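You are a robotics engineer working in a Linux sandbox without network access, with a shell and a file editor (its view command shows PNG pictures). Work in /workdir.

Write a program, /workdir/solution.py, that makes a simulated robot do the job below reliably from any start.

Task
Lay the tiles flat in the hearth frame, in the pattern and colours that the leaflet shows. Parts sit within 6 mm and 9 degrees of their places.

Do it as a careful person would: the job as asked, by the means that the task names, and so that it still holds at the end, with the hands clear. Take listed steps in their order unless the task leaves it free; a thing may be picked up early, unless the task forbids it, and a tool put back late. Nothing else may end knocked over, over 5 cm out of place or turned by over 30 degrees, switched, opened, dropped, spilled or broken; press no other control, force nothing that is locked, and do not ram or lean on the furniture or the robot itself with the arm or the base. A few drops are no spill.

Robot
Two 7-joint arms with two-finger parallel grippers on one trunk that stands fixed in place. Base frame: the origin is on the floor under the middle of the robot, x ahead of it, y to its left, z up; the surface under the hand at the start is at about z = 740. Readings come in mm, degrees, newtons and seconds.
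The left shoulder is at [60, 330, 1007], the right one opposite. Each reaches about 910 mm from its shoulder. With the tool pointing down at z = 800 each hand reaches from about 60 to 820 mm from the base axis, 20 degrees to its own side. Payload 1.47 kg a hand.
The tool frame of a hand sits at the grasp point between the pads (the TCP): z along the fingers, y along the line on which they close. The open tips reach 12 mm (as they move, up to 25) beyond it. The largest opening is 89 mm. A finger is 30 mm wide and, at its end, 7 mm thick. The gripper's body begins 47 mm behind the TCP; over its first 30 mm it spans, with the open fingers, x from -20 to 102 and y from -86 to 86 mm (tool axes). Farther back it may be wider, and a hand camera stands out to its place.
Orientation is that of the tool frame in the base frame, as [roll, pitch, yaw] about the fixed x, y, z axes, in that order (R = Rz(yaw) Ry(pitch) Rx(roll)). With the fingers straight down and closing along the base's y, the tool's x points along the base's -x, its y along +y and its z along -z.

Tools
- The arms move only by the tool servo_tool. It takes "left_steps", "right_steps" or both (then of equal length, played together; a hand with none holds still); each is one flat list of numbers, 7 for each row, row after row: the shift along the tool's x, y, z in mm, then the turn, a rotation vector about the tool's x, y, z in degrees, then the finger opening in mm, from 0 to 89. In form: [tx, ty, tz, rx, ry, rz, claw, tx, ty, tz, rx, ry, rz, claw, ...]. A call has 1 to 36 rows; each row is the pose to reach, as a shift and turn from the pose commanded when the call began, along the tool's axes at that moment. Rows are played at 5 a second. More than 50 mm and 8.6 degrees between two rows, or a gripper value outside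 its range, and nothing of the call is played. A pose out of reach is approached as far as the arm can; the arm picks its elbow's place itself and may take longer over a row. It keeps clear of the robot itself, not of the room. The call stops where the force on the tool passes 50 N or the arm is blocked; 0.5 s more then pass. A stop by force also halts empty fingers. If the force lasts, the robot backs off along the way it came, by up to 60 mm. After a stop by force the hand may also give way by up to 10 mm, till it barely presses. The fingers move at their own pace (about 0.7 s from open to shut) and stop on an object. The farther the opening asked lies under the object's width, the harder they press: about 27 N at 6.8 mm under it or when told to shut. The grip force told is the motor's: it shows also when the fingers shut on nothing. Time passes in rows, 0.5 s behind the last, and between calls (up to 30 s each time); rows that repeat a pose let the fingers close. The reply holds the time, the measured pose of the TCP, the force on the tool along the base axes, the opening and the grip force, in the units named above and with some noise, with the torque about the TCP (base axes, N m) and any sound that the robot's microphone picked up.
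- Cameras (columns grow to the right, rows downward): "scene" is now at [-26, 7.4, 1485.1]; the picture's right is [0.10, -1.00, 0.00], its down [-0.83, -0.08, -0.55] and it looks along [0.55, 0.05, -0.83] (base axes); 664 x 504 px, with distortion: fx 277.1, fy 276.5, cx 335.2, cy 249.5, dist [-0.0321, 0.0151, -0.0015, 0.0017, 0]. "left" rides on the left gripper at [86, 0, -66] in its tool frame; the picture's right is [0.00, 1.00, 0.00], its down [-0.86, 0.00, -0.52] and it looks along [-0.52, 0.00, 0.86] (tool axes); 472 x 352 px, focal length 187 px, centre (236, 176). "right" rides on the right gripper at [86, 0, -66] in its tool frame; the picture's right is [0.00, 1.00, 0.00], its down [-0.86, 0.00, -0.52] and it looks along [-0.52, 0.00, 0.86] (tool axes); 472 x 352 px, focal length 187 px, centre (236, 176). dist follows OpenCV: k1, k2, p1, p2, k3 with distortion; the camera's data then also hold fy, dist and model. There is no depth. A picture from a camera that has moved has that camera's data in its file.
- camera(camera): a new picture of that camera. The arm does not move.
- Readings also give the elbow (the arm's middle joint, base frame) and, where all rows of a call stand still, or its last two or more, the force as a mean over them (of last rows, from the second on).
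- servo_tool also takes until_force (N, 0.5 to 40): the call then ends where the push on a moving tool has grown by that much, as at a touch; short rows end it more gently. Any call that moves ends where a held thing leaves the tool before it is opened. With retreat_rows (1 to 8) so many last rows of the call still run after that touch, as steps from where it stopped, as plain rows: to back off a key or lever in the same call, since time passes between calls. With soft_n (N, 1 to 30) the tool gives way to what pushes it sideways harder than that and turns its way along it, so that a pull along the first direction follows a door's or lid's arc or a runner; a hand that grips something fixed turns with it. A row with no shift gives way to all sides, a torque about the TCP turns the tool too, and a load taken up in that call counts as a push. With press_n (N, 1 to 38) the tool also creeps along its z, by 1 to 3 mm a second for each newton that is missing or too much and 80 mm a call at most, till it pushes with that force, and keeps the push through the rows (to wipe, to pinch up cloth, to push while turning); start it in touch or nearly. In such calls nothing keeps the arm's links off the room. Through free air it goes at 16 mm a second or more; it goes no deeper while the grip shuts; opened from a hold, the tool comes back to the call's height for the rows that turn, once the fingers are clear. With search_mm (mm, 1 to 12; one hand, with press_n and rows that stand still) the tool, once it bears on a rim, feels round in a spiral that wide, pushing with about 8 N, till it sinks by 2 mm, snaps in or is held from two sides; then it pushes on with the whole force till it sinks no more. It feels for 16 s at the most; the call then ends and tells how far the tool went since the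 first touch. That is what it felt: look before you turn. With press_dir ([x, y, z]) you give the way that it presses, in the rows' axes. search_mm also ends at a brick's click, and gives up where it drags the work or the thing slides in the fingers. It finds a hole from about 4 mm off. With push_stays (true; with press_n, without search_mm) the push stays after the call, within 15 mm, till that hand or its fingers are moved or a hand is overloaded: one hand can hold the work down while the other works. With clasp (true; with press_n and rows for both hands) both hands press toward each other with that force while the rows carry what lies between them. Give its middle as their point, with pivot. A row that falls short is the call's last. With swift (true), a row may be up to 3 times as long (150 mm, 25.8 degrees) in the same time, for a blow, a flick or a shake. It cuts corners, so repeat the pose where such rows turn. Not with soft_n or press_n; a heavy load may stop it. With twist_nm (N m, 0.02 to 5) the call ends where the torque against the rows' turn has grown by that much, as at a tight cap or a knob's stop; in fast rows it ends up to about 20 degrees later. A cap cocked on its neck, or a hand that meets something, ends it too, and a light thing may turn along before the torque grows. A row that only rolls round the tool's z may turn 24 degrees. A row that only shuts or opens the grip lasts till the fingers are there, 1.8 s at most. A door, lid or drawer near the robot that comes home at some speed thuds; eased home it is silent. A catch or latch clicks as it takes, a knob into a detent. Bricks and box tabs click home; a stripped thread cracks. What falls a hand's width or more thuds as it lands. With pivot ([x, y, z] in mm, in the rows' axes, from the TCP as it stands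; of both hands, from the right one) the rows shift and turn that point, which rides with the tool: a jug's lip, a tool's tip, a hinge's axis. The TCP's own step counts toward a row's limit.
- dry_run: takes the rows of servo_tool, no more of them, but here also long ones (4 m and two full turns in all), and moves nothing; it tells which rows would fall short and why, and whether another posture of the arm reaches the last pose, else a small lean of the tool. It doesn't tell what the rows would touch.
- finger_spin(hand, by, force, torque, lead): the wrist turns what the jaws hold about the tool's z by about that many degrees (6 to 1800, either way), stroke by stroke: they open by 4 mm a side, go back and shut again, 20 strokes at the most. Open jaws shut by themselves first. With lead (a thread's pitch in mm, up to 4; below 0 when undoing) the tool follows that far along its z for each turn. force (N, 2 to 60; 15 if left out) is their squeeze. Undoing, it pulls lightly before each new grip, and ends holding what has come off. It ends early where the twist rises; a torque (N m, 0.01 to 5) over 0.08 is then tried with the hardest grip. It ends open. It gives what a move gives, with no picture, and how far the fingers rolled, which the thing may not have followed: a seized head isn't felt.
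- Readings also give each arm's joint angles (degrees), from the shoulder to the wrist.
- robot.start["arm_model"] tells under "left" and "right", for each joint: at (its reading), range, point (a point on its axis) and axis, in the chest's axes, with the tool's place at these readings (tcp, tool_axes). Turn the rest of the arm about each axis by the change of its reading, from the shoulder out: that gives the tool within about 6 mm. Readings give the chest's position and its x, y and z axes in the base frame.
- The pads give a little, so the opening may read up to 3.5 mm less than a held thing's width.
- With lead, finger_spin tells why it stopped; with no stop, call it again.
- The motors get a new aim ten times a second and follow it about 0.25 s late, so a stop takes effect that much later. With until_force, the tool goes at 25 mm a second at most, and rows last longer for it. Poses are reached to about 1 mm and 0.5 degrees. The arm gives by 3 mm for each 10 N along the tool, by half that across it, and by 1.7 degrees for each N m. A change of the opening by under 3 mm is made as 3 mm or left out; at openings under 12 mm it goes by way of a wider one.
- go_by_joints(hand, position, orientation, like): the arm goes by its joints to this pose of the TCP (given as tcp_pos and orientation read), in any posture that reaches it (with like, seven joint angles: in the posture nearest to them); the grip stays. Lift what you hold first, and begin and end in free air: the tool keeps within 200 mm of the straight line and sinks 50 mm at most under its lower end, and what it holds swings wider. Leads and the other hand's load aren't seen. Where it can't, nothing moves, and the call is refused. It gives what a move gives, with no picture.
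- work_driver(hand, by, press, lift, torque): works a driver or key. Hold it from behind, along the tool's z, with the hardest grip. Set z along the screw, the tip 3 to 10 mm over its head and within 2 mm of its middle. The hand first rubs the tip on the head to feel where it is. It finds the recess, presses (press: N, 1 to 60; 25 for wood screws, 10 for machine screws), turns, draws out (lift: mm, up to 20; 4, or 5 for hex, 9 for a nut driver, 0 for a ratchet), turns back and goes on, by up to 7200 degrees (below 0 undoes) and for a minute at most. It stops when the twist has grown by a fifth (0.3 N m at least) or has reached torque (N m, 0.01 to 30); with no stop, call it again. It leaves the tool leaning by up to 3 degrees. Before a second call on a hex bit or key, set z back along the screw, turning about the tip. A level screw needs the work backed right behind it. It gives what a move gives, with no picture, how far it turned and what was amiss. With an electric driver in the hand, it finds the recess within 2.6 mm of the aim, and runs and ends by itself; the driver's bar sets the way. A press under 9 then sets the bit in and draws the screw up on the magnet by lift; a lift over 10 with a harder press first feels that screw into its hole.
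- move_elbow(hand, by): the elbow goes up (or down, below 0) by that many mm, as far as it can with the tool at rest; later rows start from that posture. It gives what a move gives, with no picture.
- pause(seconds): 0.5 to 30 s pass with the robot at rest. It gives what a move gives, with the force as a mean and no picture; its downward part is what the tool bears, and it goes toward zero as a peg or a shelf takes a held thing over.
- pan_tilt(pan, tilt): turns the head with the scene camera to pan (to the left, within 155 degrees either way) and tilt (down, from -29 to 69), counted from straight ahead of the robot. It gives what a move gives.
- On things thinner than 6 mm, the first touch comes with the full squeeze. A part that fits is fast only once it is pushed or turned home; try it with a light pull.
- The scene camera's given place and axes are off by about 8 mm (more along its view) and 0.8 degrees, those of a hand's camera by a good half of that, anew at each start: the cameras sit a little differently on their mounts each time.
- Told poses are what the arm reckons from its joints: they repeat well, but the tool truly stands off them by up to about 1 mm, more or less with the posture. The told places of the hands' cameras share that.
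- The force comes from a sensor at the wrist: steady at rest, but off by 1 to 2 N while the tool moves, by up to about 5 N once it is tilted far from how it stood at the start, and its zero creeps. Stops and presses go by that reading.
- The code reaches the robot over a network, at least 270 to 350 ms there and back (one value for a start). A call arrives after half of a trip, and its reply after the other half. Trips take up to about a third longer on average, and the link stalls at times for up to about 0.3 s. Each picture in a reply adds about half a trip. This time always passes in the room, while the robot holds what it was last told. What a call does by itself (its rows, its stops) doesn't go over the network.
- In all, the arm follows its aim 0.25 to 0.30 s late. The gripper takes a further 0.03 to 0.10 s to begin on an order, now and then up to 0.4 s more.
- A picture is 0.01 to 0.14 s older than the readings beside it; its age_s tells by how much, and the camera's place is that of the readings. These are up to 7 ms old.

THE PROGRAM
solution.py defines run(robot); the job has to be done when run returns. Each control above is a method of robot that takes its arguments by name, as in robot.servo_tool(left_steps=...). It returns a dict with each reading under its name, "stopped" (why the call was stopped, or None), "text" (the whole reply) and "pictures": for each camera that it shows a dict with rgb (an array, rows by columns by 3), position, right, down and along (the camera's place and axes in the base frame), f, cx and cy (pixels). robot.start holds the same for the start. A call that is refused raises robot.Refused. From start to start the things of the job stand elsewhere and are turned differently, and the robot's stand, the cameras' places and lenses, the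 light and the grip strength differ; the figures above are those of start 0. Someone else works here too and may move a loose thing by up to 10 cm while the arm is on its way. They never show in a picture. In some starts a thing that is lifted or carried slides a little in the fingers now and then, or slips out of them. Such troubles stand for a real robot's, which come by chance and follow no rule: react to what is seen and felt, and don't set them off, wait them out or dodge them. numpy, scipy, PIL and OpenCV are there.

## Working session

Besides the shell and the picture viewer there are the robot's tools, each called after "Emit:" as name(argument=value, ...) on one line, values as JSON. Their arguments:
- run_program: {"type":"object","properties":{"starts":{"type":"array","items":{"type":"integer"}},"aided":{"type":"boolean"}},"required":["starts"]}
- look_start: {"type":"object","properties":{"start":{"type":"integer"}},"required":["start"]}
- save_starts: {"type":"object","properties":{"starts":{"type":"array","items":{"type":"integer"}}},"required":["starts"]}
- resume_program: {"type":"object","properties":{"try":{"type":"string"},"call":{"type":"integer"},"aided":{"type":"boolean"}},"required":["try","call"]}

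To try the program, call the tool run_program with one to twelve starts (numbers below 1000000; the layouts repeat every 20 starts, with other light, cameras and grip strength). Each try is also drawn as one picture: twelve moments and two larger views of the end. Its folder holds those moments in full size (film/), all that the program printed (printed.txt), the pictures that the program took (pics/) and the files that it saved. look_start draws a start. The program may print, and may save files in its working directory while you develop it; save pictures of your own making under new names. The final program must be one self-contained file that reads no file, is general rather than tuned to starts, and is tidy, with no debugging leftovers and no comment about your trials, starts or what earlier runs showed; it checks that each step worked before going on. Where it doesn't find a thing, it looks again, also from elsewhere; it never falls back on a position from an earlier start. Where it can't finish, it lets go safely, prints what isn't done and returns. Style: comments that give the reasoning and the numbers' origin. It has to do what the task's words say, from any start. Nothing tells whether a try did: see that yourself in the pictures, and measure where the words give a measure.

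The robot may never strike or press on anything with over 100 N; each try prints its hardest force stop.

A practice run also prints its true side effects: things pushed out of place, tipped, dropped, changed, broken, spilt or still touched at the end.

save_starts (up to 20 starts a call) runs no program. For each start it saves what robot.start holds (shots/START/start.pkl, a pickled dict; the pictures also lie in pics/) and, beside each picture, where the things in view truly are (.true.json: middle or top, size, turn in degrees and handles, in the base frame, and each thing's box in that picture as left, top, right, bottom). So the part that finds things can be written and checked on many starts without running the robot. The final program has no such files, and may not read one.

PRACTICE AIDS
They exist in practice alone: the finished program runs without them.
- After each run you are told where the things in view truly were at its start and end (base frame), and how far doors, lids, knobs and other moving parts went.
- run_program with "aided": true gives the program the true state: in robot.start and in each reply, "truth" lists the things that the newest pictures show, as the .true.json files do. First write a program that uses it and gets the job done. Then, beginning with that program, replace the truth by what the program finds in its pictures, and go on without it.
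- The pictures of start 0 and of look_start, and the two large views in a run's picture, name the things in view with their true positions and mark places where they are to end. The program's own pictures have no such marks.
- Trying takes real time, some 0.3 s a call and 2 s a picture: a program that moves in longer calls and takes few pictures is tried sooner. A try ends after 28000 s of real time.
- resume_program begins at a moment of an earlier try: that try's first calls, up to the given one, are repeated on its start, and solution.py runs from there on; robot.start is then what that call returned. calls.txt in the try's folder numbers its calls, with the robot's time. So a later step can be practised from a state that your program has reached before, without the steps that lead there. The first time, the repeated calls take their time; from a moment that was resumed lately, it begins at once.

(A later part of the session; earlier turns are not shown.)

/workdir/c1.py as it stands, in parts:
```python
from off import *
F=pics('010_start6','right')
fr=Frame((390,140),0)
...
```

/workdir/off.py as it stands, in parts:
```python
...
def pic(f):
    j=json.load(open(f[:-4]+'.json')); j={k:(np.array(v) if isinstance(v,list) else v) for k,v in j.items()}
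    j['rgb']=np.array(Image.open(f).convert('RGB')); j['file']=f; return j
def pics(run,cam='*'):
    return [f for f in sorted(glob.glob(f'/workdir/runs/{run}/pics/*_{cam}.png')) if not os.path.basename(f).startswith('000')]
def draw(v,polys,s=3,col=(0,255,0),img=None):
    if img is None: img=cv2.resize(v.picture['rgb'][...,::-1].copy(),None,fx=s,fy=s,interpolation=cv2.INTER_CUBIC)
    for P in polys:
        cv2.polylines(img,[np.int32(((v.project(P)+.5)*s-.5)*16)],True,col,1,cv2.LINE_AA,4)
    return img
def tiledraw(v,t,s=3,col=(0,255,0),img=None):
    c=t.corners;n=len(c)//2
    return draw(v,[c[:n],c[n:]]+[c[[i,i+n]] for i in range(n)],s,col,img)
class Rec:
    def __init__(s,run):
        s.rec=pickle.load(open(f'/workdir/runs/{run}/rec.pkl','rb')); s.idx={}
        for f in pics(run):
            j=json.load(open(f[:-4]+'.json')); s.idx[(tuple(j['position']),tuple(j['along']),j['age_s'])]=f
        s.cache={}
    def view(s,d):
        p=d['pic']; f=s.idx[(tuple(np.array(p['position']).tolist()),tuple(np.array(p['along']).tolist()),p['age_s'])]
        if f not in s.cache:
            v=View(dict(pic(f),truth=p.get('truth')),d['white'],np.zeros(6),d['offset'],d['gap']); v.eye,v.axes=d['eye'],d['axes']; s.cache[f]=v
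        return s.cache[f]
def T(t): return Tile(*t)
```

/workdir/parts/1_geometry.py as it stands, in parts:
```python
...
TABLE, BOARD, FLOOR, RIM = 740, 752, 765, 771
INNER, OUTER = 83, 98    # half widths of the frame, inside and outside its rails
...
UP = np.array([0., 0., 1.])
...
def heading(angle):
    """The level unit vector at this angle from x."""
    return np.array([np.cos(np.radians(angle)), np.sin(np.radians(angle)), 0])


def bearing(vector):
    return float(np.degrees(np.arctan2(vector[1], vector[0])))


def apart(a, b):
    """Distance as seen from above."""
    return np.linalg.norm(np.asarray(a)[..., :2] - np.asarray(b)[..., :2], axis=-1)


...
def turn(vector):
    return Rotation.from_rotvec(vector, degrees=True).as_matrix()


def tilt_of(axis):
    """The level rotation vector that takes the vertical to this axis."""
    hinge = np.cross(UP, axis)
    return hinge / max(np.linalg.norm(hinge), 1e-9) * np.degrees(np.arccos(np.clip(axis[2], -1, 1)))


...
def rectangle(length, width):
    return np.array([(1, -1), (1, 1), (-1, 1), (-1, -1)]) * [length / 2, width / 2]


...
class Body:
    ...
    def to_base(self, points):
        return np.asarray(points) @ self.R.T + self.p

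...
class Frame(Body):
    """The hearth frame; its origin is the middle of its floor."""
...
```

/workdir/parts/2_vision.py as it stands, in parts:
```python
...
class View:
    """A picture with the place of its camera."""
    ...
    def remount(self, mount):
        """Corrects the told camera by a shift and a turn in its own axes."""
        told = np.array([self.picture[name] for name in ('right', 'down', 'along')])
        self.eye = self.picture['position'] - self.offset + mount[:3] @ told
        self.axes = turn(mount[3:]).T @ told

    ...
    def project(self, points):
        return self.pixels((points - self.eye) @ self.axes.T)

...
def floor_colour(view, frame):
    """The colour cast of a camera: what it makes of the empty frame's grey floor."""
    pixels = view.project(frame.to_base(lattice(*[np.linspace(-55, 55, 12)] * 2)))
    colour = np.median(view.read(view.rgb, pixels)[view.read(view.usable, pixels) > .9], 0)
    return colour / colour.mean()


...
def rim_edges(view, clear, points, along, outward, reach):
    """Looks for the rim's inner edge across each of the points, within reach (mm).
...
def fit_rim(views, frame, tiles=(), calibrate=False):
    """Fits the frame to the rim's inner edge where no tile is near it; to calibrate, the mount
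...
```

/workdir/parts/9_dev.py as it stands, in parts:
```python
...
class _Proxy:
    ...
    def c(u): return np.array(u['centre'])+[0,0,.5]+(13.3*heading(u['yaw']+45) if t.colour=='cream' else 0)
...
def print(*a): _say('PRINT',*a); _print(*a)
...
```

View /workdir/v/c.png

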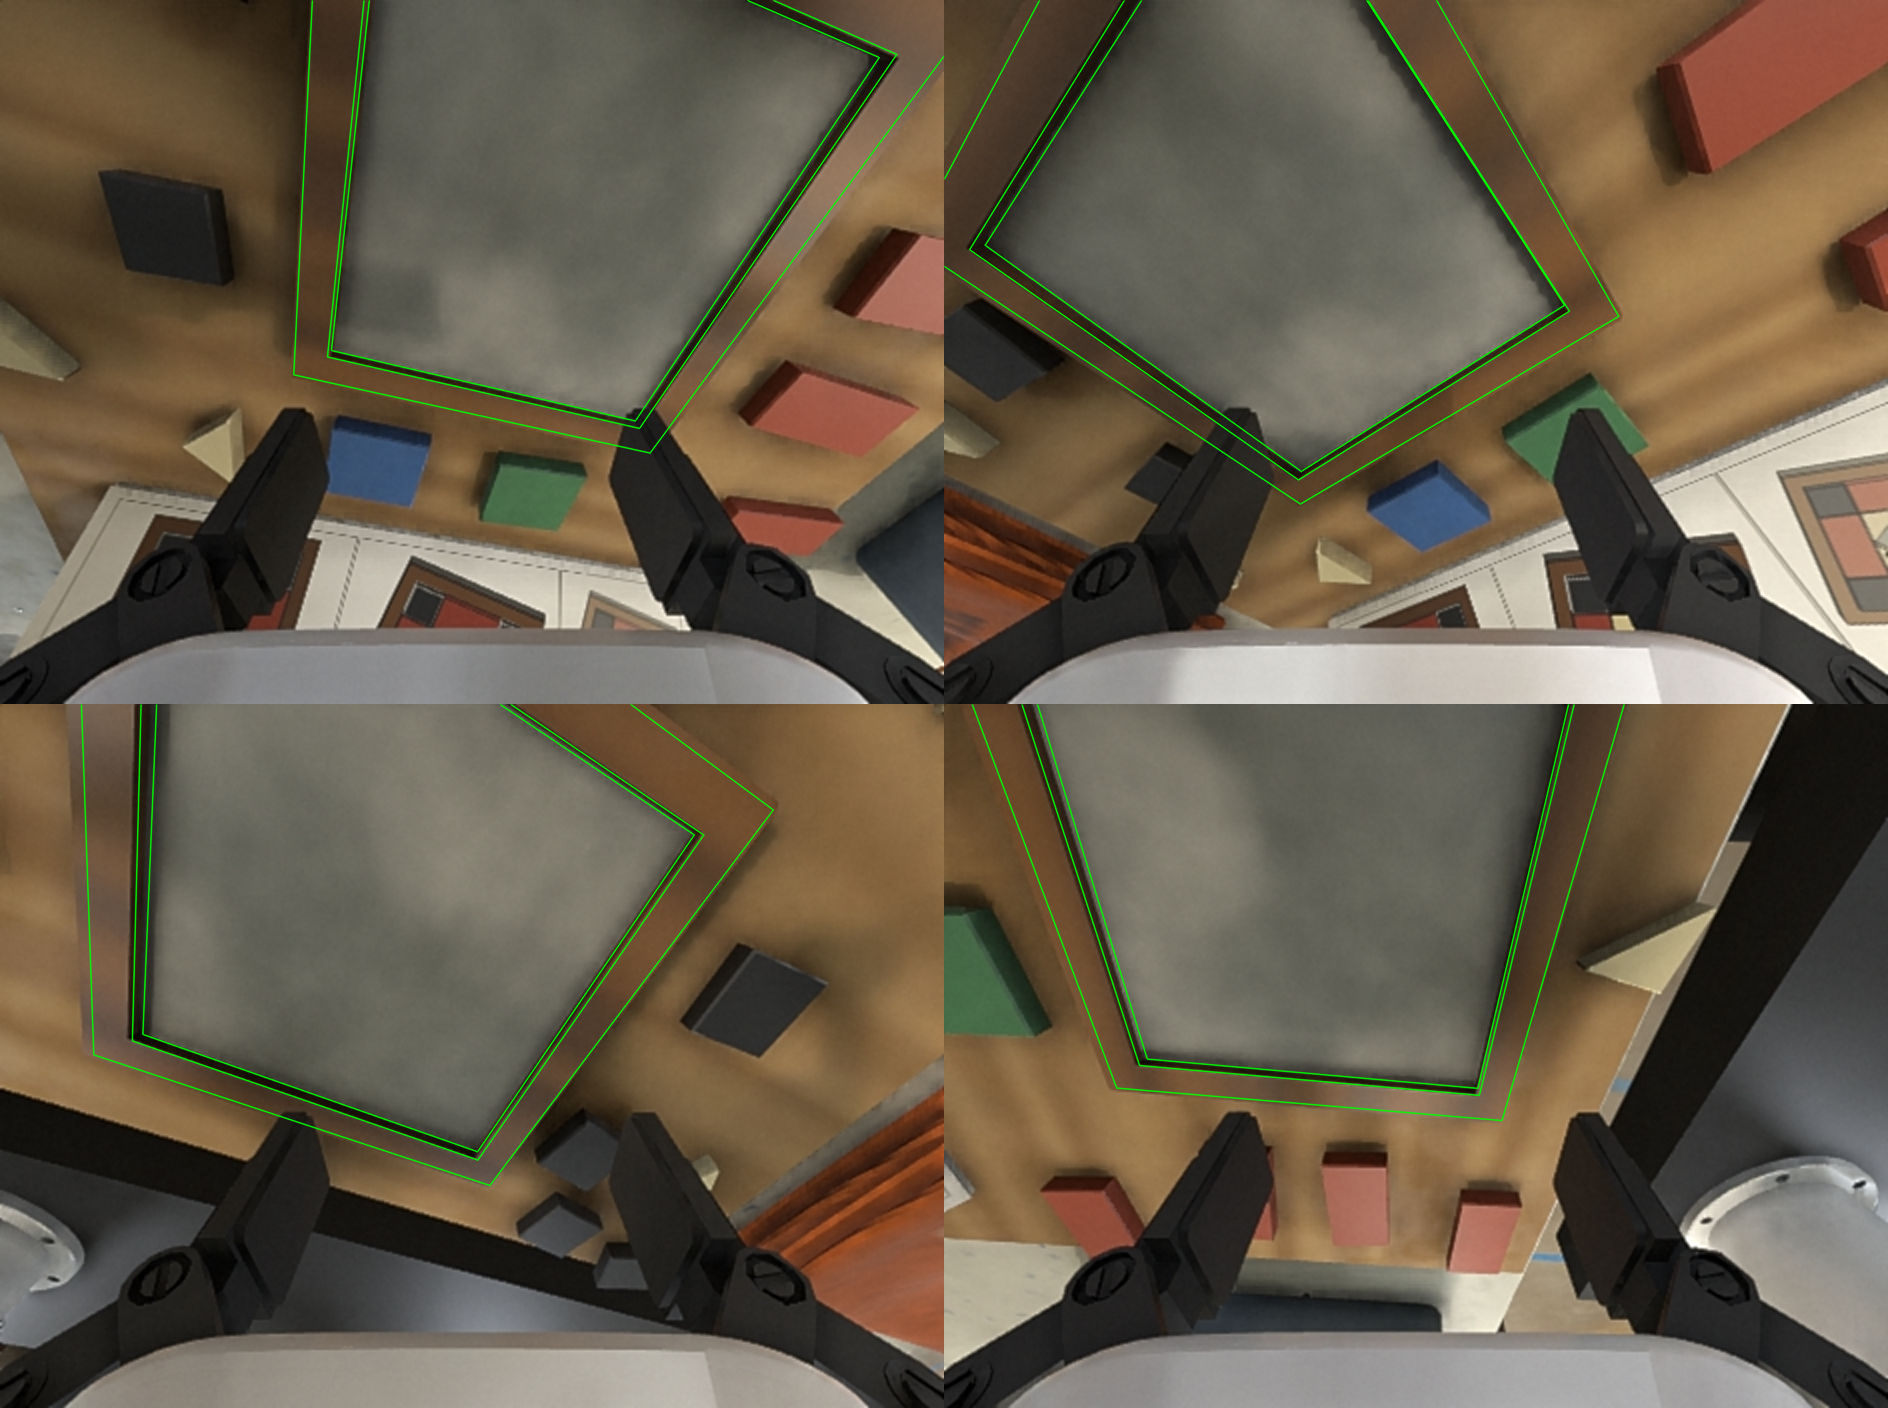

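```bash
cd /workdir && cat > c2.py <<'E'
from off import *
import sys
along = np.repeat([heading(a + 90) for a in range(0, 360, 90)], 32, 0)
outward = np.cross(along, UP)
rim = outward * INNER + along * np.tile(np.linspace(-76, 76, 32), 4)[:, None] + UP * (RIM - FLOOR)
def perview(v,fr,m):
    clear=np.float32(cv2.dilate(np.uint8(1-v.usable),None,iterations=5,borderValue=1)==0)
    v.remount(m); e0,a0=v.eye.copy(),v.axes.copy(); P=fr.to_base(rim)
    x=np.zeros(6)
    def put(x): v.eye=e0+x[:3]; v.axes=a0@turn(x[3:]).T
    for reach in (2.9,2,1.5):
        put(x); f,e,n=rim_edges(v,clear,P,along,outward,reach)
        def res(x): put(x); return np.r_[((v.project(P)-e)*n).sum(1)[f],x[3:]/[.05,.05,2]*.5]
        r=least_squares(res,x,loss='soft_l1',f_scale=.4); x=r.x
    return x,np.std(r.fun),f.sum()
for run,cam,fr,sets in (('010_start6','right',Frame((390,140),0),[0,8,16,24]),('010_start0','right',Frame((490,-10),0),[0]),('010_start0','left',Frame((490,-10),0),[0])):
  F=pics(run,cam)
  for s in sets:
    v0=View(pic(F[s]),gap=89); w=floor_colour(v0,fr)
    V=[View(pic(f),w,gap=89) for f in F[s+1:s+8]]
    f2,m,mis=fit_rim(V,fr,calibrate=True)
    print(run,cam,f2.p.round(1),round(f2.yaw,2),m.round(2))
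    for v in V:
        x,sd,n=perview(v,fr,m); print('  ',v.picture['position'],round(bearing(v.picture['right'])),v.picture['age_s'],x.round(2),round(sd,2),n)
E
python3 c2.py
```

```text
010_start6 right [390.6 140.1 765. ] -0.2 [ 0.66  7.76 -5.14  0.04  0.04 -0.07]
   [356.9 167.2 979.6] 56 0.049 [-0.7   0.05  0.2  -0.01  0.01  0.16] 0.14 128
   [360.5  95.4 914.2] 106 0.026 [ 0.07 -1.32  0.07  0.01  0.    0.25] 0.1 88
   [378.4 217.1 903.6] 51 0.028 [ 0.12  0.02 -0.55  0.01 -0.    0.25] 0.11 95
   [344.6 172.6 939.1] -4 0.045 [-1.01 -0.29  0.32 -0.02  0.01  0.22] 0.15 115
   [443.3 129.  904.5] -64 0.036 [-0.49 -1.13 -0.49 -0.03  0.02  0.23] 0.18 97
   [434.8 177.  929.6] -119 0.026 [-0.06  0.35  0.26 -0.01  0.04  0.23] 0.13 108
   [351.8 109.1 914. ] -174 0.04 [-1.26  0.41 -0.43  0.    0.    0.15] 0.12 86
010_start6 right [390.6 140.3 765. ] -0.19 [ 0.55  7.46 -5.29  0.    0.09 -0.08]
   [359.6 157.7 979.5] 55 0.05 [-0.68 -0.06  0.14  0.    0.02  0.15] 0.14 128
   [363.3  88.4 914.2] 105 0.024 [ 0.49 -1.24 -0.08  0.01  0.    0.25] 0.11 85
   [382.5 209.3 904.4] 50 0.042 [ 0.36 -0.11 -0.62  0.   -0.    0.2 ] 0.1 93
   [348.8 165.5 940.1] -5 0.046 [-1.01 -0.44  0.11 -0.02  0.01  0.19] 0.15 116
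   [447.8 120.5 904.5] -65 0.03 [-0.52 -1.48 -0.33 -0.02  0.02  0.21] 0.15 95
   [438.6 170.  929.2] -120 0.024 [-0.14  0.14  0.29 -0.01  0.02  0.22] 0.13 112
   [355. 102. 914.] -175 0.032 [-1.03  0.31 -0.37  0.   -0.    0.09] 0.13 89
010_start6 right [390.5 140.1 765. ] -0.16 [ 0.66  7.53 -5.15 -0.02  0.02 -0.11]
   [359.2 167.  979.4] 56 0.042 [-0.58  0.1   0.37 -0.    0.01  0.12] 0.13 128
   [361.4  96.7 914.7] 106 0.019 [-0.08 -0.87  0.19  0.01  0.01  0.22] 0.12 89
   [380.8 217.3 904.2] 51 0.048 [ 0.26 -0.02 -0.3   0.02 -0.01  0.2 ] 0.11 96
   [346.2 173.  939.5] -4 0.042 [-0.84 -0.26  0.09 -0.01  0.    0.21] 0.15 115
   [446.  130.3 904.5] -64 0.026 [-0.47 -1.37 -0.46 -0.03  0.01  0.21] 0.15 98
   [436.  177.2 930.4] -119 0.047 [-0.13  0.41  0.22 -0.02  0.03  0.19] 0.14 109
   [354.1 109.8 913.8] -174 0.045 [-1.34  0.28 -0.29 -0.    0.01  0.08] 0.14 86
010_start6 right [390.5 140.2 765. ] -0.11 [ 0.94  7.21 -5.25 -0.08 -0.04 -0.17]
   [358.  168.4 979.3] 56 0.03 [-0.48 -0.04  0.14  0.    0.01  0.06] 0.12 128
   [361.   96.3 914.4] 106 0.031 [ 0.17 -1.1   0.31  0.01  0.01  0.15] 0.14 89
   [379.  217.8 904.6] 51 0.046 [ 0.27 -0.15 -0.5   0.07 -0.01  0.18] 0.16 96
   [345.8 173.7 938.9] -4 0.044 [-1.04 -0.34  0.32 -0.   -0.01  0.13] 0.14 115
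   [444.  130.1 904.5] -64 0.028 [-0.45 -1.38 -0.33 -0.03  0.    0.17] 0.17 98
   [435.  177.8 929.1] -119 0.028 [-0.02  0.23  0.16 -0.04  0.02  0.13] 0.15 107
   [352.7 110.4 914.1] -174 0.039 [-1.23  0.53 -0.52 -0.01  0.01  0.08] 0.15 85
010_start0 right [491.5 -10.2 765. ] -0.23 [-0.73  0.46 -1.6  -0.43 -0.09 -0.32]
   [470.4  13.  979.3] 36 0.042 [-1.61  0.24  0.03  0.02  0.01  0.14] 0.25 119
   [451.  -54.4 914.9] 87 0.042 [-0.98 -0.78 -0.01  0.    0.    0.21] 0.21 76
   [506.8  53.  905.6] 32 0.032 [-0.75  0.58  0.01 -0.   -0.01  0.17] 0.22 89
   [459.6  23.2 939.2] -23 0.055 [-1.77  0.63  0.3  -0.01  0.01  0.21] 0.24 113
   [539.6 -50.7 905.1] -83 0.044 [-2.27 -0.35 -0.35  0.01  0.    0.02] 0.17 79
   [545.2  -1.7 930.8] -139 0.034 [-0.93  0.66  0.33 -0.    0.02  0.26] 0.21 99
   [446.9 -37.8 915.9] 167 0.023 [-1.63  0.82 -0.06  0.01  0.01  0.15] 0.19 84
010_start0 left [490.8  -8.6 765. ] 0.11 [-0.05  4.11 -5.03  0.06 -0.47 -0.2 ]
   [466.8 -33.4 980.5] 141 0.053 [-0.81 -1.63 -0.45 -0.    0.01 -0.16] 0.27 114
   [451.  -55.9 915.6] 91 0.033 [-0.2  -1.84  0.14 -0.01  0.04 -0.06] 0.33 70
   [419.2 -19.9 905.5] 146 0.033 [-1.2  -0.81  0.02 -0.01  0.01 -0.19] 0.21 94
   [529.1 -14.5 940.5] -159 0.022 [-0.34 -1.1   0.72 -0.01 -0.01 -0.04] 0.25 114
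   [523.5 -60.8 906. ] -99 0.045 [-1.33 -1.72  0.03  0.   -0.   -0.23] 0.16 68
   [472.   46.5 929.6] -44 0.025 [-0.93 -0.36  0.54 -0.01 -0.   -0.13] 0.26 99
   [511.7  32.1 915.2] 11 0.038 [-0.26 -1.39  0.38  0.03  0.02 -0.24] 0.18 90
```

```bash
cd /workdir && cut -c1-200 runs/010_start0/trace.txt | sed -n '40,400p' | grep -v 'locate 5' | cut -c1-190 | head -130
```

```text
[76 t164]   feel True [0.1 0.1 4.7]
[78 t166]   hold [0.2 0.  0.5] pitch 2.8 score 0.69 ov [0.9] gap 39.2 | err [-1.   0.1 -0.3] 0.1 truetilt 0
[78 t166]   hearth 1 15 moved [-0.5  2.8] -0.5 fit 0.92 0.3s
[82 t178]   feel True [-0.5  0.4  3.6]
[83 t179] PRINT Setback: the square does not go into its place.
[83 t179]   ASIDE
[85 t185]   feel True [ 0.   0.9 15. ]
[89 t191] SURVEY
[99 t204]   hearth 5 120 moved [-0.1  0.4] -0.3 fit 0.93 3.8s
[99 t204] survey done 14 8s
[99 t204] HANDLE black [ 546.9 -203.8  758.5] yaw -105.0 tilt 0 flat 4
[103 t219]   locate 2 black [ 548.3 -201.6  758.5] yaw 164.8 tilt 0 flat ov [0.96 0.86] flat 0.95 free 0.96 (tilt 11 dz 1.3) | err [0.3 2.4 0. ] -0.2 truetilt 0 0.6s
[103 t219]   take right cost 0 [ 548.3 -201.6  783.7] yaw 75 twist 60 [ 0. -0.] w 39.0 open 51 depth 5.5 True
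[109 t230]   taken True gap 39.2 off [ 0.5 -0.3  0.4]
[109 t230]   lay [ 62.5 -62.5] yaw 90
[111 t232]   hold [-3.9 -0.   0.8] pitch 0.7 score 0.67 ov [0.9] gap 39.2 | err [-0.8 -1.1 -0.8] 0.1 truetilt 0
[111 t232]   hearth 1 15 moved [-0.5  2.1] -0.4 fit 0.91 0.3s
[114 t241]   feel True [0.5 0.1 5.2]
[116 t243]   hold [-0.4  0.   1. ] pitch 2.6 score 0.68 ov [0.91] gap 38.8 | err [-0.2 -1.3 -1.1] -0.5 truetilt 0
[116 t243]   hearth 1 15 moved [-0.8  1.9] -0.5 fit 0.91 0.3s
[118 t250]   feel True [0.6 0.1 5.1]
[120 t251]   hold [-0.   0.   1.2] pitch 0.8 score 0.68 ov [0.9] gap 38.8 | err [-1.  -1.2 -1.2] 0.0 truetilt 0
[120 t251]   hearth 1 15 moved [-0.5  0.9] -0.5 fit 0.91 0.3s
[122 t258]   feel True [-0.6 -0.8  3.7]
[123 t260] PRINT Setback: the square does not go into its place.
[123 t260]   ASIDE
[125 t265]   feel True [ 0.7  0.6 18.1]
[131 t274] SURVEY
[141 t289]   hearth 5 120 moved [0.2 0.4] -0.3 fit 0.91 4.0s
[141 t289] survey done 14 8s
[141 t289] HANDLE black [ 547.4 -204.   758.5] yaw 165.0 tilt 0 flat 4
[145 t303]   locate 2 black [ 549.4 -201.3  758.5] yaw -104.8 tilt 0 flat ov [0.96 0.86] flat 0.94 free 0.95 (tilt 14 dz 2.1) | err [1.4 0.7 0. ] 0.2 truetilt 0 0.6s
[145 t303]   take right cost 0 [ 549.4 -201.3  783.7] yaw -15 twist -30 [ 0. -0.] w 39.0 open 51 depth 5.5 True
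[149 t311]   taken True gap 38.8 off [ 0.8 -0.3  0.6]
[149 t311]   lay [-62.5 -62.5] yaw 360
[151 t314]   hold [-2.3  0.  -0.7] pitch 3.1 score 0.82 ov [0.82] gap 38.8 | err [-1.9  1.4  0.1] 0.1 truetilt 1
[151 t314]   hearth 1 15 moved [2.3 1.4] -0.1 fit 0.95 0.4s
[153 t323]   feel False [ 0.5  0.4 -0.1]
[160 t331]   hearth 2 8 moved [1.8 1.3] -0.0 fit 0.97 0.7s
[160 t331]   rim [492.5  -7.8] -0.25 [] [(15, 15), (21, 21)]
[160 t331]   locate 2 black [432.1 -70.7 771.5] yaw -178.9 tilt 0 flat ov [0.89 0.88] flat 1.06 free 1.09 (tilt 4 dz 3.8) | err [2.1 1.3 0. ] 1.1 truetilt 0 0.6s
[160 t331]   SEAT black [ 2.4 -0.7] [2.5 1.3]
[160 t331] DRAG black [432.1 -70.7 771.5] yaw -178.9 tilt 0 flat [-2.4  0.7] -1.3
[162 t337]   feel True [-0.4  0.3 15.9]
[169 t345]   hearth 2 8 moved [0.3 0.5] 0.4 fit 0.97 0.7s
[169 t345]   rim [492.6  -7.7] -0.23 [] [(14, 15), (16, 20)]
[169 t345]   locate 2 black [432.  -70.5 771.5] yaw 90.9 tilt 0 flat ov [0.9 0.9] flat 1.05 free 1.09 (tilt 4 dz 3.9) | err [2.  0.5 0. ] 0.9 truetilt 0 0.6s
[169 t345]   SEAT black [ 2.2 -0.5] [2.2 1.1]
[169 t345] DRAG black [432.  -70.5 771.5] yaw 90.9 tilt 0 flat [-2.2  0.5] -1.1
[171 t353]   feel True [-0.2  0.5 15.7]
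[178 t361]   hearth 2 8 moved [-0.   1.4] -0.3 fit 0.97 0.8s
[178 t361]   rim [492.2  -7. ] -0.17 [] [(15, 15), (18, 24)]
[178 t361]   locate 2 black [430.9 -69.3 771.5] yaw 180.0 tilt 0 flat ov [0.89 0.89] flat 1.02 free 1.05 (tilt 2 dz 5.0) | err [0.9 1.7 0. ] -0.0 truetilt 0 0.7s
[178 t361]   SEAT black [1.4 0. ] [1.4 0.1]
[178 t361] HANDLE black [ 592.7 -284.6  783. ] yaw 15.0 tilt 88 ODD 3
[182 t369]   locate 2 black [ 594.2 -289.6  787.5] yaw -153.3 tilt 76 ODD ov [0.74 0.69] flat 0.39 free 0.60 (tilt 76 dz 29.0) | err [246.2 -49.6  29. ] -4.3 truetilt 0 0.7s
[186 t375]   locate 4 black [ 590.9 -295.3  763.1] yaw 141.2 tilt 55 ODD ov [0.67 0.72 0.64 0.62] flat 0.35 free 0.47 (tilt 55 dz 4.6) | err [242.9 -55.3   4.6] 20.2 truetilt 0 1.4s
[186 t375]   take right cost 250 [ 581.8 -281.8  783.5] yaw 114 twist 109 [ 0. -0.] w 45.8 open 52 depth 10.0 False
[192 t390] PRINT Setback: the fingers missed the square.
[194 t393] SURVEY
[204 t407]   hearth 5 120 moved [-1.  -1.5] 0.3 fit 0.90 3.8s
[204 t407] survey done 14 8s
[204 t407] REVIEW 1
[212 t425]   hearth 4 15 moved [-0.9 -1.1] 0.2 fit 0.96 1.3s
[212 t425]   rim [490.9  -9.2] -0.01 [] [(48, 50), (38, 42), (29, 36), (24, 30)]
[212 t425]   locate 4 black [430.7 -70.1 771.5] yaw -90.3 tilt 0 flat ov [0.87 0.91 0.95] flat 0.72 free 0.73 (tilt 4 dz 1.4) | err [0.7 0.9 0. ] -0.3 truetilt 0 1.2s
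[212 t425] HANDLE black [ 338.8 -169.9  758.5] yaw -3.2 tilt 0 flat 3
[216 t434]   locate 2 black [ 350.3 -170.5  762.2] yaw -39.3 tilt 13 ODD ov [0.84 0.76] flat 1.04 free 1.08 (tilt 13 dz 3.7) | err [0.3 1.5 3.7] -0.3 truetilt 0 0.6s
[220 t440]   locate 4 black [ 350.3 -170.8  758.5] yaw -129.4 tilt 0 flat ov [0.87 0.76 0.84 0.81] flat 1.03 free 1.05 (tilt 8 dz 2.6) | err [0.3 1.2 0. ] -0.4 truetilt 0 1.2s
[220 t440]   take right cost 10 [ 350.3 -170.8  783.7] yaw -39 twist -68 [ 0. -0.] w 39.0 open 51 depth 5.5 True
[224 t449]   taken True gap 38.8 off [-0.3  0.3  0.5]
[224 t449]   lay [-62.5  62.5] yaw 360
[226 t453]   hold [-0.2  0.  -1. ] pitch 4.3 score 0.84 ov [0.84] gap 38.8 | err [0.6 1.4 0.4] -0.4 truetilt 0
[226 t453]   hearth 1 15 moved [ 0.7 -0. ] -0.0 fit 0.90 0.3s
[230 t464]   feel False [ 0.2  0.4 -0.1]
[237 t473]   hearth 2 8 moved [ 1.7 -0.7] 0.9 fit 0.92 0.7s
[237 t473]   rim [492.4 -10.6] 0.20 [] [(10, 10), (9, 9)]
[237 t473]   locate 2 black [434.4  51.8 779.4] yaw 86.5 tilt 5 ODD ov [0.81 0.82] flat 0.99 free 1.03 (tilt 5 dz 7.9) | err [ 6.4 -0.2  7.9] -3.5 truetilt 0 0.6s
[241 t479]   hearth 4 8 moved [-0.   0.4] 0.2 fit 0.93 1.2s
[241 t479]   rim [492.3 -10.2] -0.12 [] [(8, 10), (10, 11), (7, 11), (8, 16)]
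[241 t479]   locate 4 black [430.5  52.2 771.5] yaw 1.4 tilt 0 flat ov [0.81 0.85 0.81 0.87] flat 0.97 free 1.00 (tilt 6 dz 5.3) | err [2.5 0.2 0. ] 1.4 truetilt 0 1.2s
[241 t479]   SEAT black [ 0.6 -0.2] [0.6 1.5]
[241 t479] HANDLE black [ 344.8 -238.6  761.3] yaw -61.9 tilt 15 ODD 2
[245 t487]   locate 2 black [ 348.5 -238.4  758.5] yaw -148.7 tilt 0 flat ov [0.9  0.77] flat 0.95 free 0.99 (tilt 18 dz 4.2) | err [0.5 1.6 0. ] 0.3 truetilt 0 0.6s
[245 t487]   take right cost 6 [ 348.5 -238.4  783.7] yaw 31 twist 14 [ 0. -0.] w 39.0 open 51 depth 5.5 True
[250 t496]   taken True gap 38.8 off [0.4 0.2 0.1]
[250 t496]   lay [ 62.5 -62.5] yaw 450
[252 t500]   hold [-2.9  0.   0.5] pitch 3.5 score 0.68 ov [0.92] gap 38.8 | err [ 0.  -0.8 -0.9] -0.2 truetilt 0
[252 t500]   hearth 1 15 moved [-1.7  4.6] -0.3 fit 0.82 0.2s
[254 t508]   feel True [-0.1 -0.2  4.9]
[256 t510]   hold [ 0.7 -0.   0.9] pitch 1.0 score 0.69 ov [0.92] gap 38.8 | err [-0.6 -0.5 -1.7] -0.2 truetilt 0
[256 t510]   hearth 1 15 moved [-1.9  3.2] -0.6 fit 0.82 0.2s
[258 t519]   feel True [ 0.6 -0.4  5.1]
[260 t520]   hold [-0.4  0.   0.9] pitch 2.1 score 0.70 ov [0.91] gap 38.8 | err [-0.1 -0.7 -2. ] -0.2 truetilt 0
[260 t520]   hearth 1 15 moved [-1.9  4.5] -0.3 fit 0.82 0.3s
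[264 t532]   feel True [-0.5  0.6  5.2]
[265 t533] PRINT Setback: the square does not go into its place.
[265 t533]   ASIDE
[267 t539]   feel True [ 0.1 -0.2 14.9]
[271 t545] SURVEY
[281 t559]   hearth 5 120 moved [-1.8  1.8] 0.1 fit 0.89 3.1s
[281 t559] survey done 14 6s
[281 t559] REVIEW 2
[289 t575]   hearth 4 15 moved [-1.4  1.9] 0.1 fit 0.94 1.0s
[289 t575]   rim [490.9  -8.9] -0.18 [] [(41, 41), (26, 33), (25, 30), (26, 32)]
[289 t575]   locate 4 black [429.8  53.  771.5] yaw -175.9 tilt 0 flat ov [0.85 0.83 0.87 0.78] flat 0.61 free 0.62 (tilt 6 dz 0.8) | err [1.8 1.  0. ] 4.1 truetilt 0 1.2s
[289 t575]   locate 4 black [430.7 -70.3 771.5] yaw -89.4 tilt 0 flat ov [0.88 0.89 0.92] flat 0.72 free 0.73 (tilt 5 dz 1.7) | err [0.7 0.7 0. ] 0.6 truetilt 0 1.1s
[289 t575] DRAG black [429.8  53.  771.5] yaw -175.9 tilt 0 flat [-1.2  0.8] -4.3
[291 t585]   feel True [ 0.9  0.1 15.8]
[298 t593]   hearth 2 8 moved [ 1.9 -0.5] 0.6 fit 0.92 0.7s
[298 t593]   rim [492.3 -10.1] 0.16 [] [(10, 10), (12, 12)]
[298 t593]   locate 2 black [434.7  51.9 779.7] yaw -94.2 tilt 4 ODD ov [0.82 0.82] flat 0.99 free 1.05 (tilt 4 dz 8.2) | err [ 6.7 -0.1  8.2] -4.2 truetilt 0 0.6s
[302 t599]   hearth 4 8 moved [0.3 0.3] -0.1 fit 0.93 1.3s
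[302 t599]   rim [492.3  -9.9] -0.05 [] [(8, 10), (11, 11), (7, 11), (8, 16)]
[302 t599]   locate 4 black [430.7  52.6 771.5] yaw 91.0 tilt 0 flat ov [0.8  0.84 0.81 0.85] flat 0.99 free 1.02 (tilt 4 dz 5.1) | err [2.7 0.6 0. ] 1.0 truetilt 0 0.9s
[302 t599]   SEAT black [ 0.8 -0. ] [0.8 1. ]
[302 t599] HANDLE black [ 548.3 -203.2  758.5] yaw -105.1 tilt 0 flat 2
[306 t608]   locate 2 black [ 550.1 -200.5  758.5] yaw 164.7 tilt 0 flat ov [0.97 0.86] flat 0.95 free 0.96 (tilt 12 dz 1.5) | err [1.1 2.5 0. ] -0.3 truetilt 0 0.7s
[306 t608]   take right cost 0 [ 550.1 -200.5  783.7] yaw 75 twist 60 [ 0. -0.] w 39.0 open 51 depth 5.5 True
[311 t617]   taken True gap 39.2 off [ 0.2  0.  -0.4]
[311 t617]   lay [ 62.5 -62.5] yaw 90
[313 t620]   hold [-2.6  0.   0.2] pitch 4.5 score 0.66 ov [0.92] gap 39.2 | err [-0.7  0.5 -0.4] 0.8 truetilt 0
[313 t620]   hearth 1 15 moved [-1.6  4.6] -0.5 fit 0.82 0.3s
[315 t628]   feel True [ 0.2 -0.1  5. ]
[317 t629]   hold [-0.4  0.   1. ] pitch 0.5 score 0.69 ov [0.91] gap 39.2 | err [-0.5  0.1 -1.7] 0.8 truetilt 0
[317 t629]   hearth 1 15 moved [-1.9  4.1] -0.4 fit 0.82 0.3s
[319 t637]   feel True [ 0.7 -0.1  5.3]
[321 t639]   hold [ 0.3 -0.   0.6] pitch 4.3 score 0.68 ov [0.93] gap 39.2 | err [ 0.2  0.2 -0.6] 0.0 truetilt 0
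[321 t639]   hearth 1 15 moved [-1.9  4.5] -0.6 fit 0.82 0.3s
[324 t649]   feel True [0.4 0.4 5.2]
```

```bash
cd /workdir && cat > h1.py <<'E'
from off import *
import sys
R=Rec(sys.argv[1]); H=[r for r in R.rec if r['kind']=='hold']; print([r['n'] for r in H])
ims=[]
for i in map(int,sys.argv[2:]):
    r=H[i]; v=R.view(r['views'][0]); fr=Frame(*r['frame'])
    im=draw(v,[fr.to_base(np.c_[rectangle(2*a,2*a),[z]*4]) for a,z in((83,6),(98,6))],2)
    ims.append(tiledraw(v,T(r['tile']),2,(0,255,255),im)); print(v.picture['file'],[ (u['centre'],u['yaw'],u['tilt']) for u in v.picture['truth'] if apart(u['centre'],r['tile'][1])<25],r['tile'][1].round(1))
cv2.imwrite('v/c.png',np.vstack([np.hstack(ims[i:i+2]) for i in range(0,len(ims),2)]))
E
python3 h1.py 010_start0 0 1 2 3
```

```text
[67, 73, 78, 111, 116, 120, 151, 226, 252, 256, 260, 313, 317, 321, 361, 365, 369, 407, 413]
/workdir/runs/010_start0/pics/085_right.png [([552.0, -71.0, 834.0], -90.0, 0)] [551.3 -68.7 834.5]
/workdir/runs/010_start0/pics/092_right.png [([553.0, -68.0, 836.0], -90.0, 0)] [552.1 -69.1 835.8]
/workdir/runs/010_start0/pics/098_right.png [([553.0, -69.0, 835.0], -90.0, 0)] [552.  -69.1 835.7]
/workdir/runs/010_start0/pics/136_right.png [([552.0, -72.0, 816.0], -90.0, 0)] [551.2 -69.2 816.5]
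```

View /workdir/v/c.png

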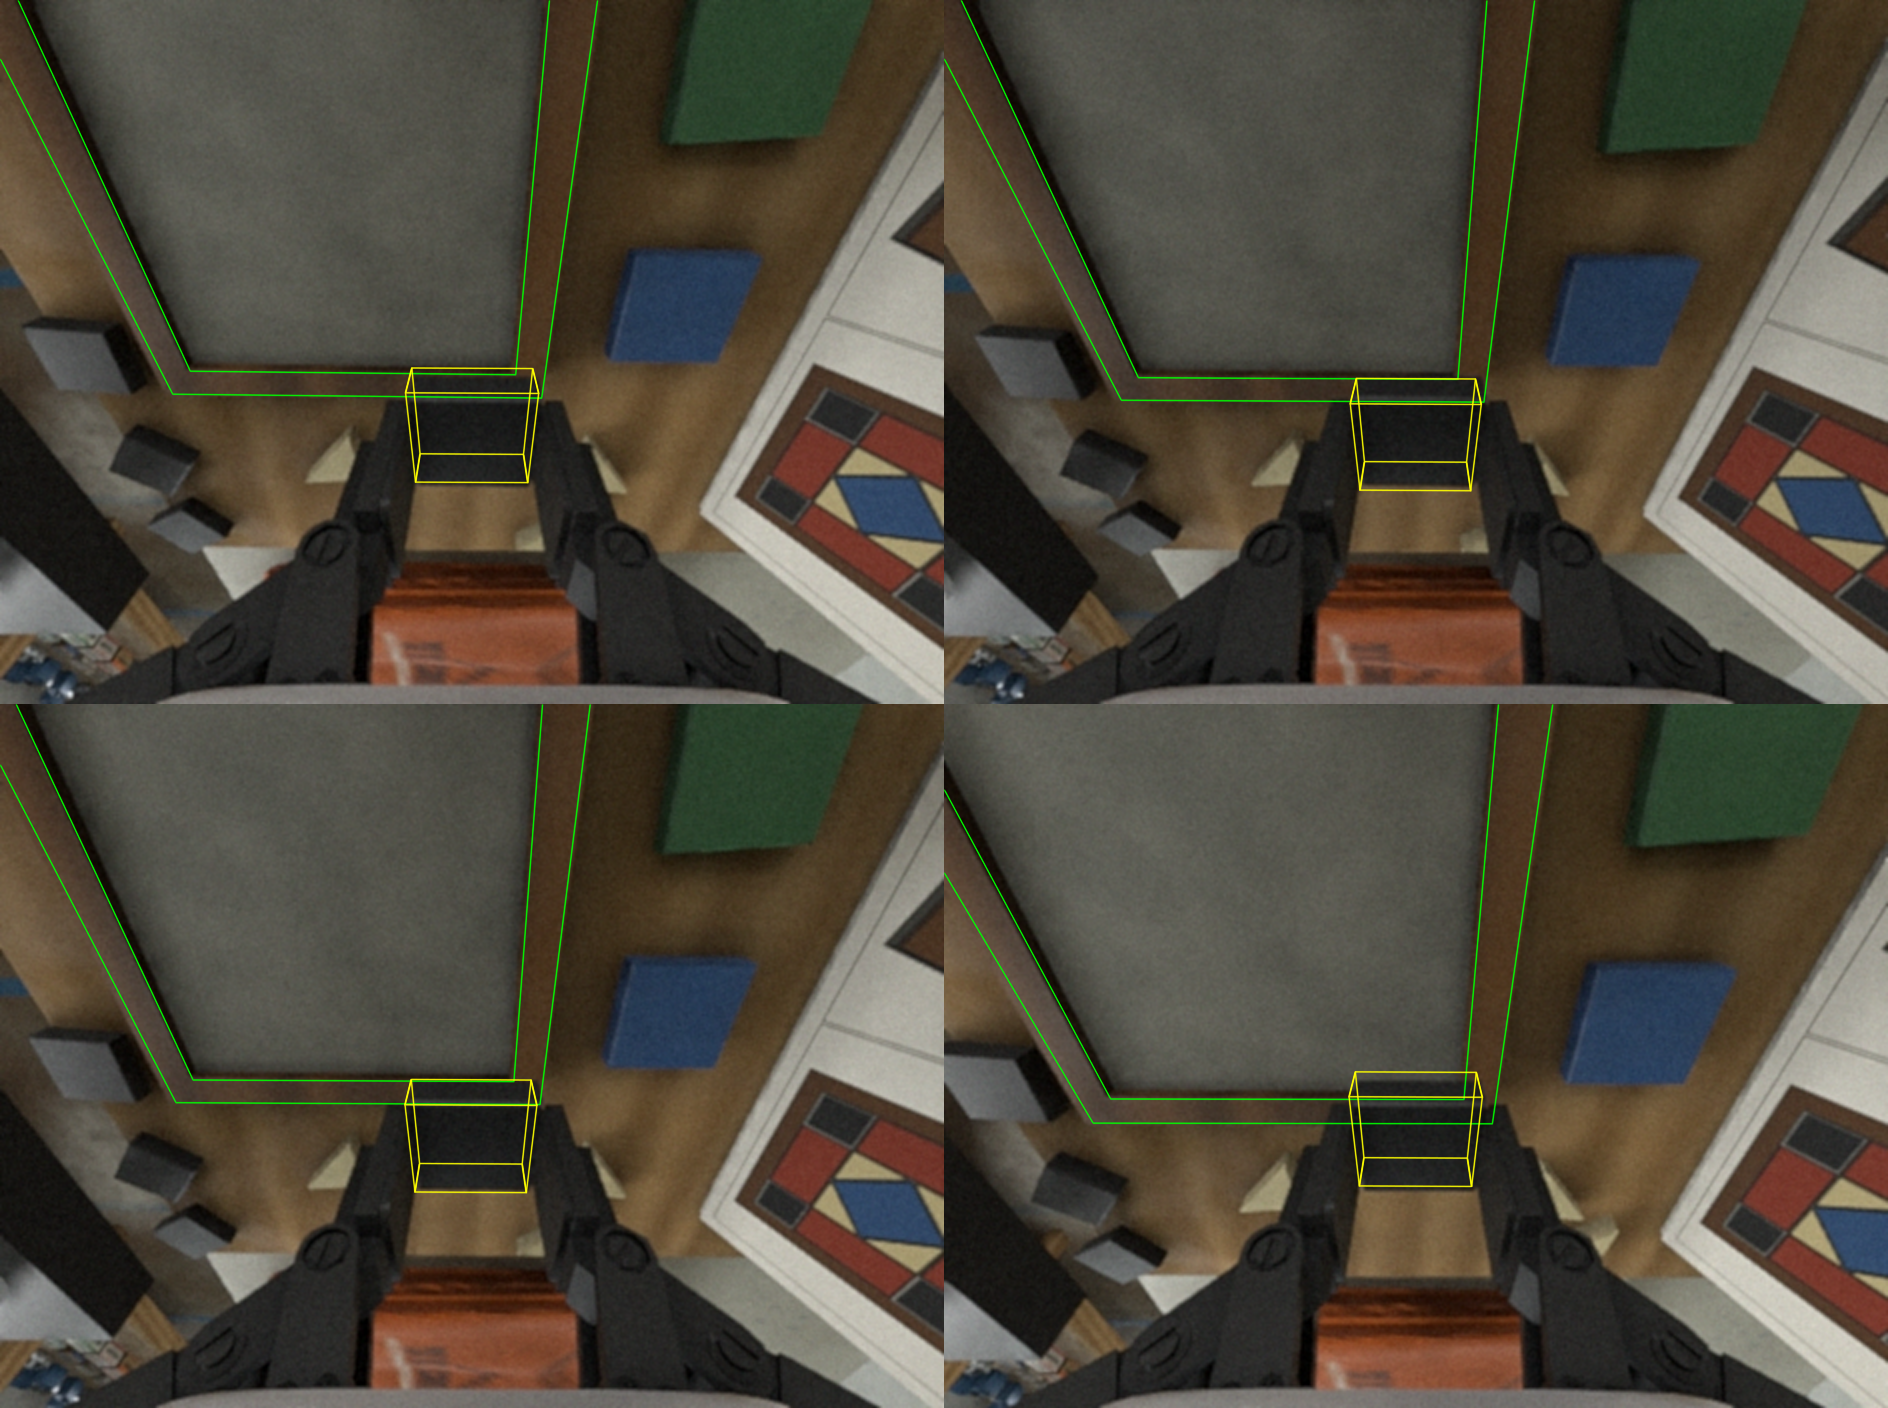

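```bash
cd /workdir && cat > h2.py <<'E'
from off import *
R=Rec('010_start0'); H=[r for r in R.rec if r['kind']=='hold']
from c2 import perview
for r in H:
    v=R.view(r['views'][0]); fr=Frame(*r['frame']); p,A=r['arm']
    tf=[u for u in v.picture['truth'] if 'frame' in u['name']][0]
    print(r['n'],'frame',fr.p[:2].round(1),round(fr.yaw,1),'true',tf['centre'],tf['yaw'],'tcp',p.round(1),round(bearing(A[:,0])),tilt_of(-A[:,2]).round(1)[:2],'tile',r['tile'][1].round(1),[ (u['centre']) for u in v.picture['truth'] if apart(u['centre'],r['tile'][1])<25])
E
sed -i 's/^for run,cam,fr,sets in (/if __name__=="__main__":\n for run,cam,fr,sets in (/' c2.py; python3 h2.py; sed -n 66,74p runs/010_start0/calls.txt | cut -c1-400
```

```text
67 frame [490.8  -8.6] 0.1 true [490.0, -10.0, 761.0] -90.0 tcp [551.2 -68.6 860.1] 91 [-0.1 -0.1] tile [551.3 -68.7 834.5] [[552.0, -71.0, 834.0]]
73 frame [490.8  -8.6] 0.1 true [490.0, -10.0, 761.0] -90.0 tcp [552.1 -65.3 861.4] 90 [0.1 0. ] tile [552.1 -69.1 835.8] [[553.0, -68.0, 836.0]]
78 frame [490.8  -8.6] 0.1 true [490.0, -10.0, 761.0] -90.0 tcp [552.  -66.5 861.3] 90 [0.1 0. ] tile [552.  -69.1 835.7] [[553.0, -69.0, 835.0]]
111 frame [490.8  -8.6] 0.1 true [490.0, -10.0, 761.0] -90.0 tcp [551.1 -69.3 842.1] 90 [ 0.  -0.2] tile [551.2 -69.2 816.5] [[552.0, -72.0, 816.0]]
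116 frame [490.8  -8.6] 0.1 true [490.0, -10.0, 761.0] -90.0 tcp [551.9 -66.1 843. ] 90 [-0.1  0.3] tile [551.8 -69.9 817.4] [[552.0, -69.0, 817.0]]
120 frame [490.8  -8.6] 0.1 true [490.0, -10.0, 761.0] -90.0 tcp [551.9 -65.  843.1] 90 [-0.  -0.2] tile [552.  -69.2 817.5] [[553.0, -68.0, 817.0]]
151 frame [490.8  -8.6] 0.1 true [490.0, -10.0, 761.0] -90.0 tcp [430.5 -69.5 856.7] 0 [-0.1  0.4] tile [429.4 -69.6 830.9] [[429.0, -71.0, 831.0]]
226 frame [490.9  -9.2] -0.0 true [490.0, -10.0, 761.0] -90.0 tcp [430.4  51.4 856.6] 0 [-0.  -0.1] tile [430.8  51.4 830.9] [[430.0, 50.0, 831.0]]
252 frame [492.3 -10.2] -0.1 true [490.0, -10.0, 761.0] -90.0 tcp [553.  -71.5 857.4] 90 [ 0.1 -0. ] tile [553.  -71.9 832.1] [[553.0, -74.0, 832.0]]
256 frame [492.3 -10.2] -0.1 true [490.0, -10.0, 761.0] -90.0 tcp [552.4 -67.9 857.1] 90 [ 0.1 -0. ] tile [552.4 -71.2 831.8] [[553.0, -70.0, 832.0]]
260 frame [492.3 -10.2] -0.1 true [490.0, -10.0, 761.0] -90.0 tcp [552.9 -68.7 856.7] 90 [ 0.1 -0. ] tile [552.9 -71.3 831.4] [[553.0, -71.0, 832.0]]
313 frame [492.3  -9.9] -0.0 true [490.0, -10.0, 761.0] -90.0 tcp [553.4 -70.9 853.1] 90 [0.2 0.2] tile [553.3 -71.  828.3] [[554.0, -74.0, 828.0]]
317 frame [492.3  -9.9] -0.0 true [490.0, -10.0, 761.0] -90.0 tcp [553.5 -67.7 852.6] 90 [-0.2 -0.1] tile [553.5 -70.5 827.8] [[554.0, -71.0, 828.0]]
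321 frame [492.3  -9.9] -0.0 true [490.0, -10.0, 761.0] -90.0 tcp [553.2 -68.  852.3] 90 [-0. -0.] tile [553.2 -71.1 827.5] [[553.0, -71.0, 827.0]]
361 frame [491.   -8.8] -0.1 true [490.0, -10.0, 761.0] -90.0 tcp [551.3 -69.4 855.5] 90 [ 0.3 -0.2] tile [551.4 -69.8 830.4] [[552.0, -73.0, 830.0]]
365 frame [491.   -8.8] -0.1 true [490.0, -10.0, 761.0] -90.0 tcp [551.9 -64.8 855.7] 90 [-0.2 -0.1] tile [551.9 -69.3 830.6] [[552.0, -68.0, 830.0]]
369 frame [491.   -8.8] -0.1 true [490.0, -10.0, 761.0] -90.0 tcp [552.3 -66.  855.7] 90 [-0.1  0.1] tile [552.3 -69.8 830.6] [[553.0, -69.0, 828.0]]
407 frame [491.   -8.8] -0.2 true [490.0, -10.0, 761.0] -90.0 tcp [551.3 -69.  828.3] 90 [0.1 0.1] tile [551.3 -69.3 803.4] [[552.0, -71.0, 803.0]]
413 frame [491.   -8.8] -0.2 true [490.0, -10.0, 761.0] -90.0 tcp [551.7 -67.6 828.8] 90 [ 0.1 -0.4] tile [551.9 -69.6 803.9] [[552.0, -69.0, 803.0]]
66 140.2 s servo_tool
67 140.5 s camera
68 142.4 s servo_tool
69 143.9 s servo_tool
70 145.3 s servo_tool
71 152.0 s servo_tool
72 153.7 s servo_tool
73 154.0 s camera
74 155.9 s servo_tool
```

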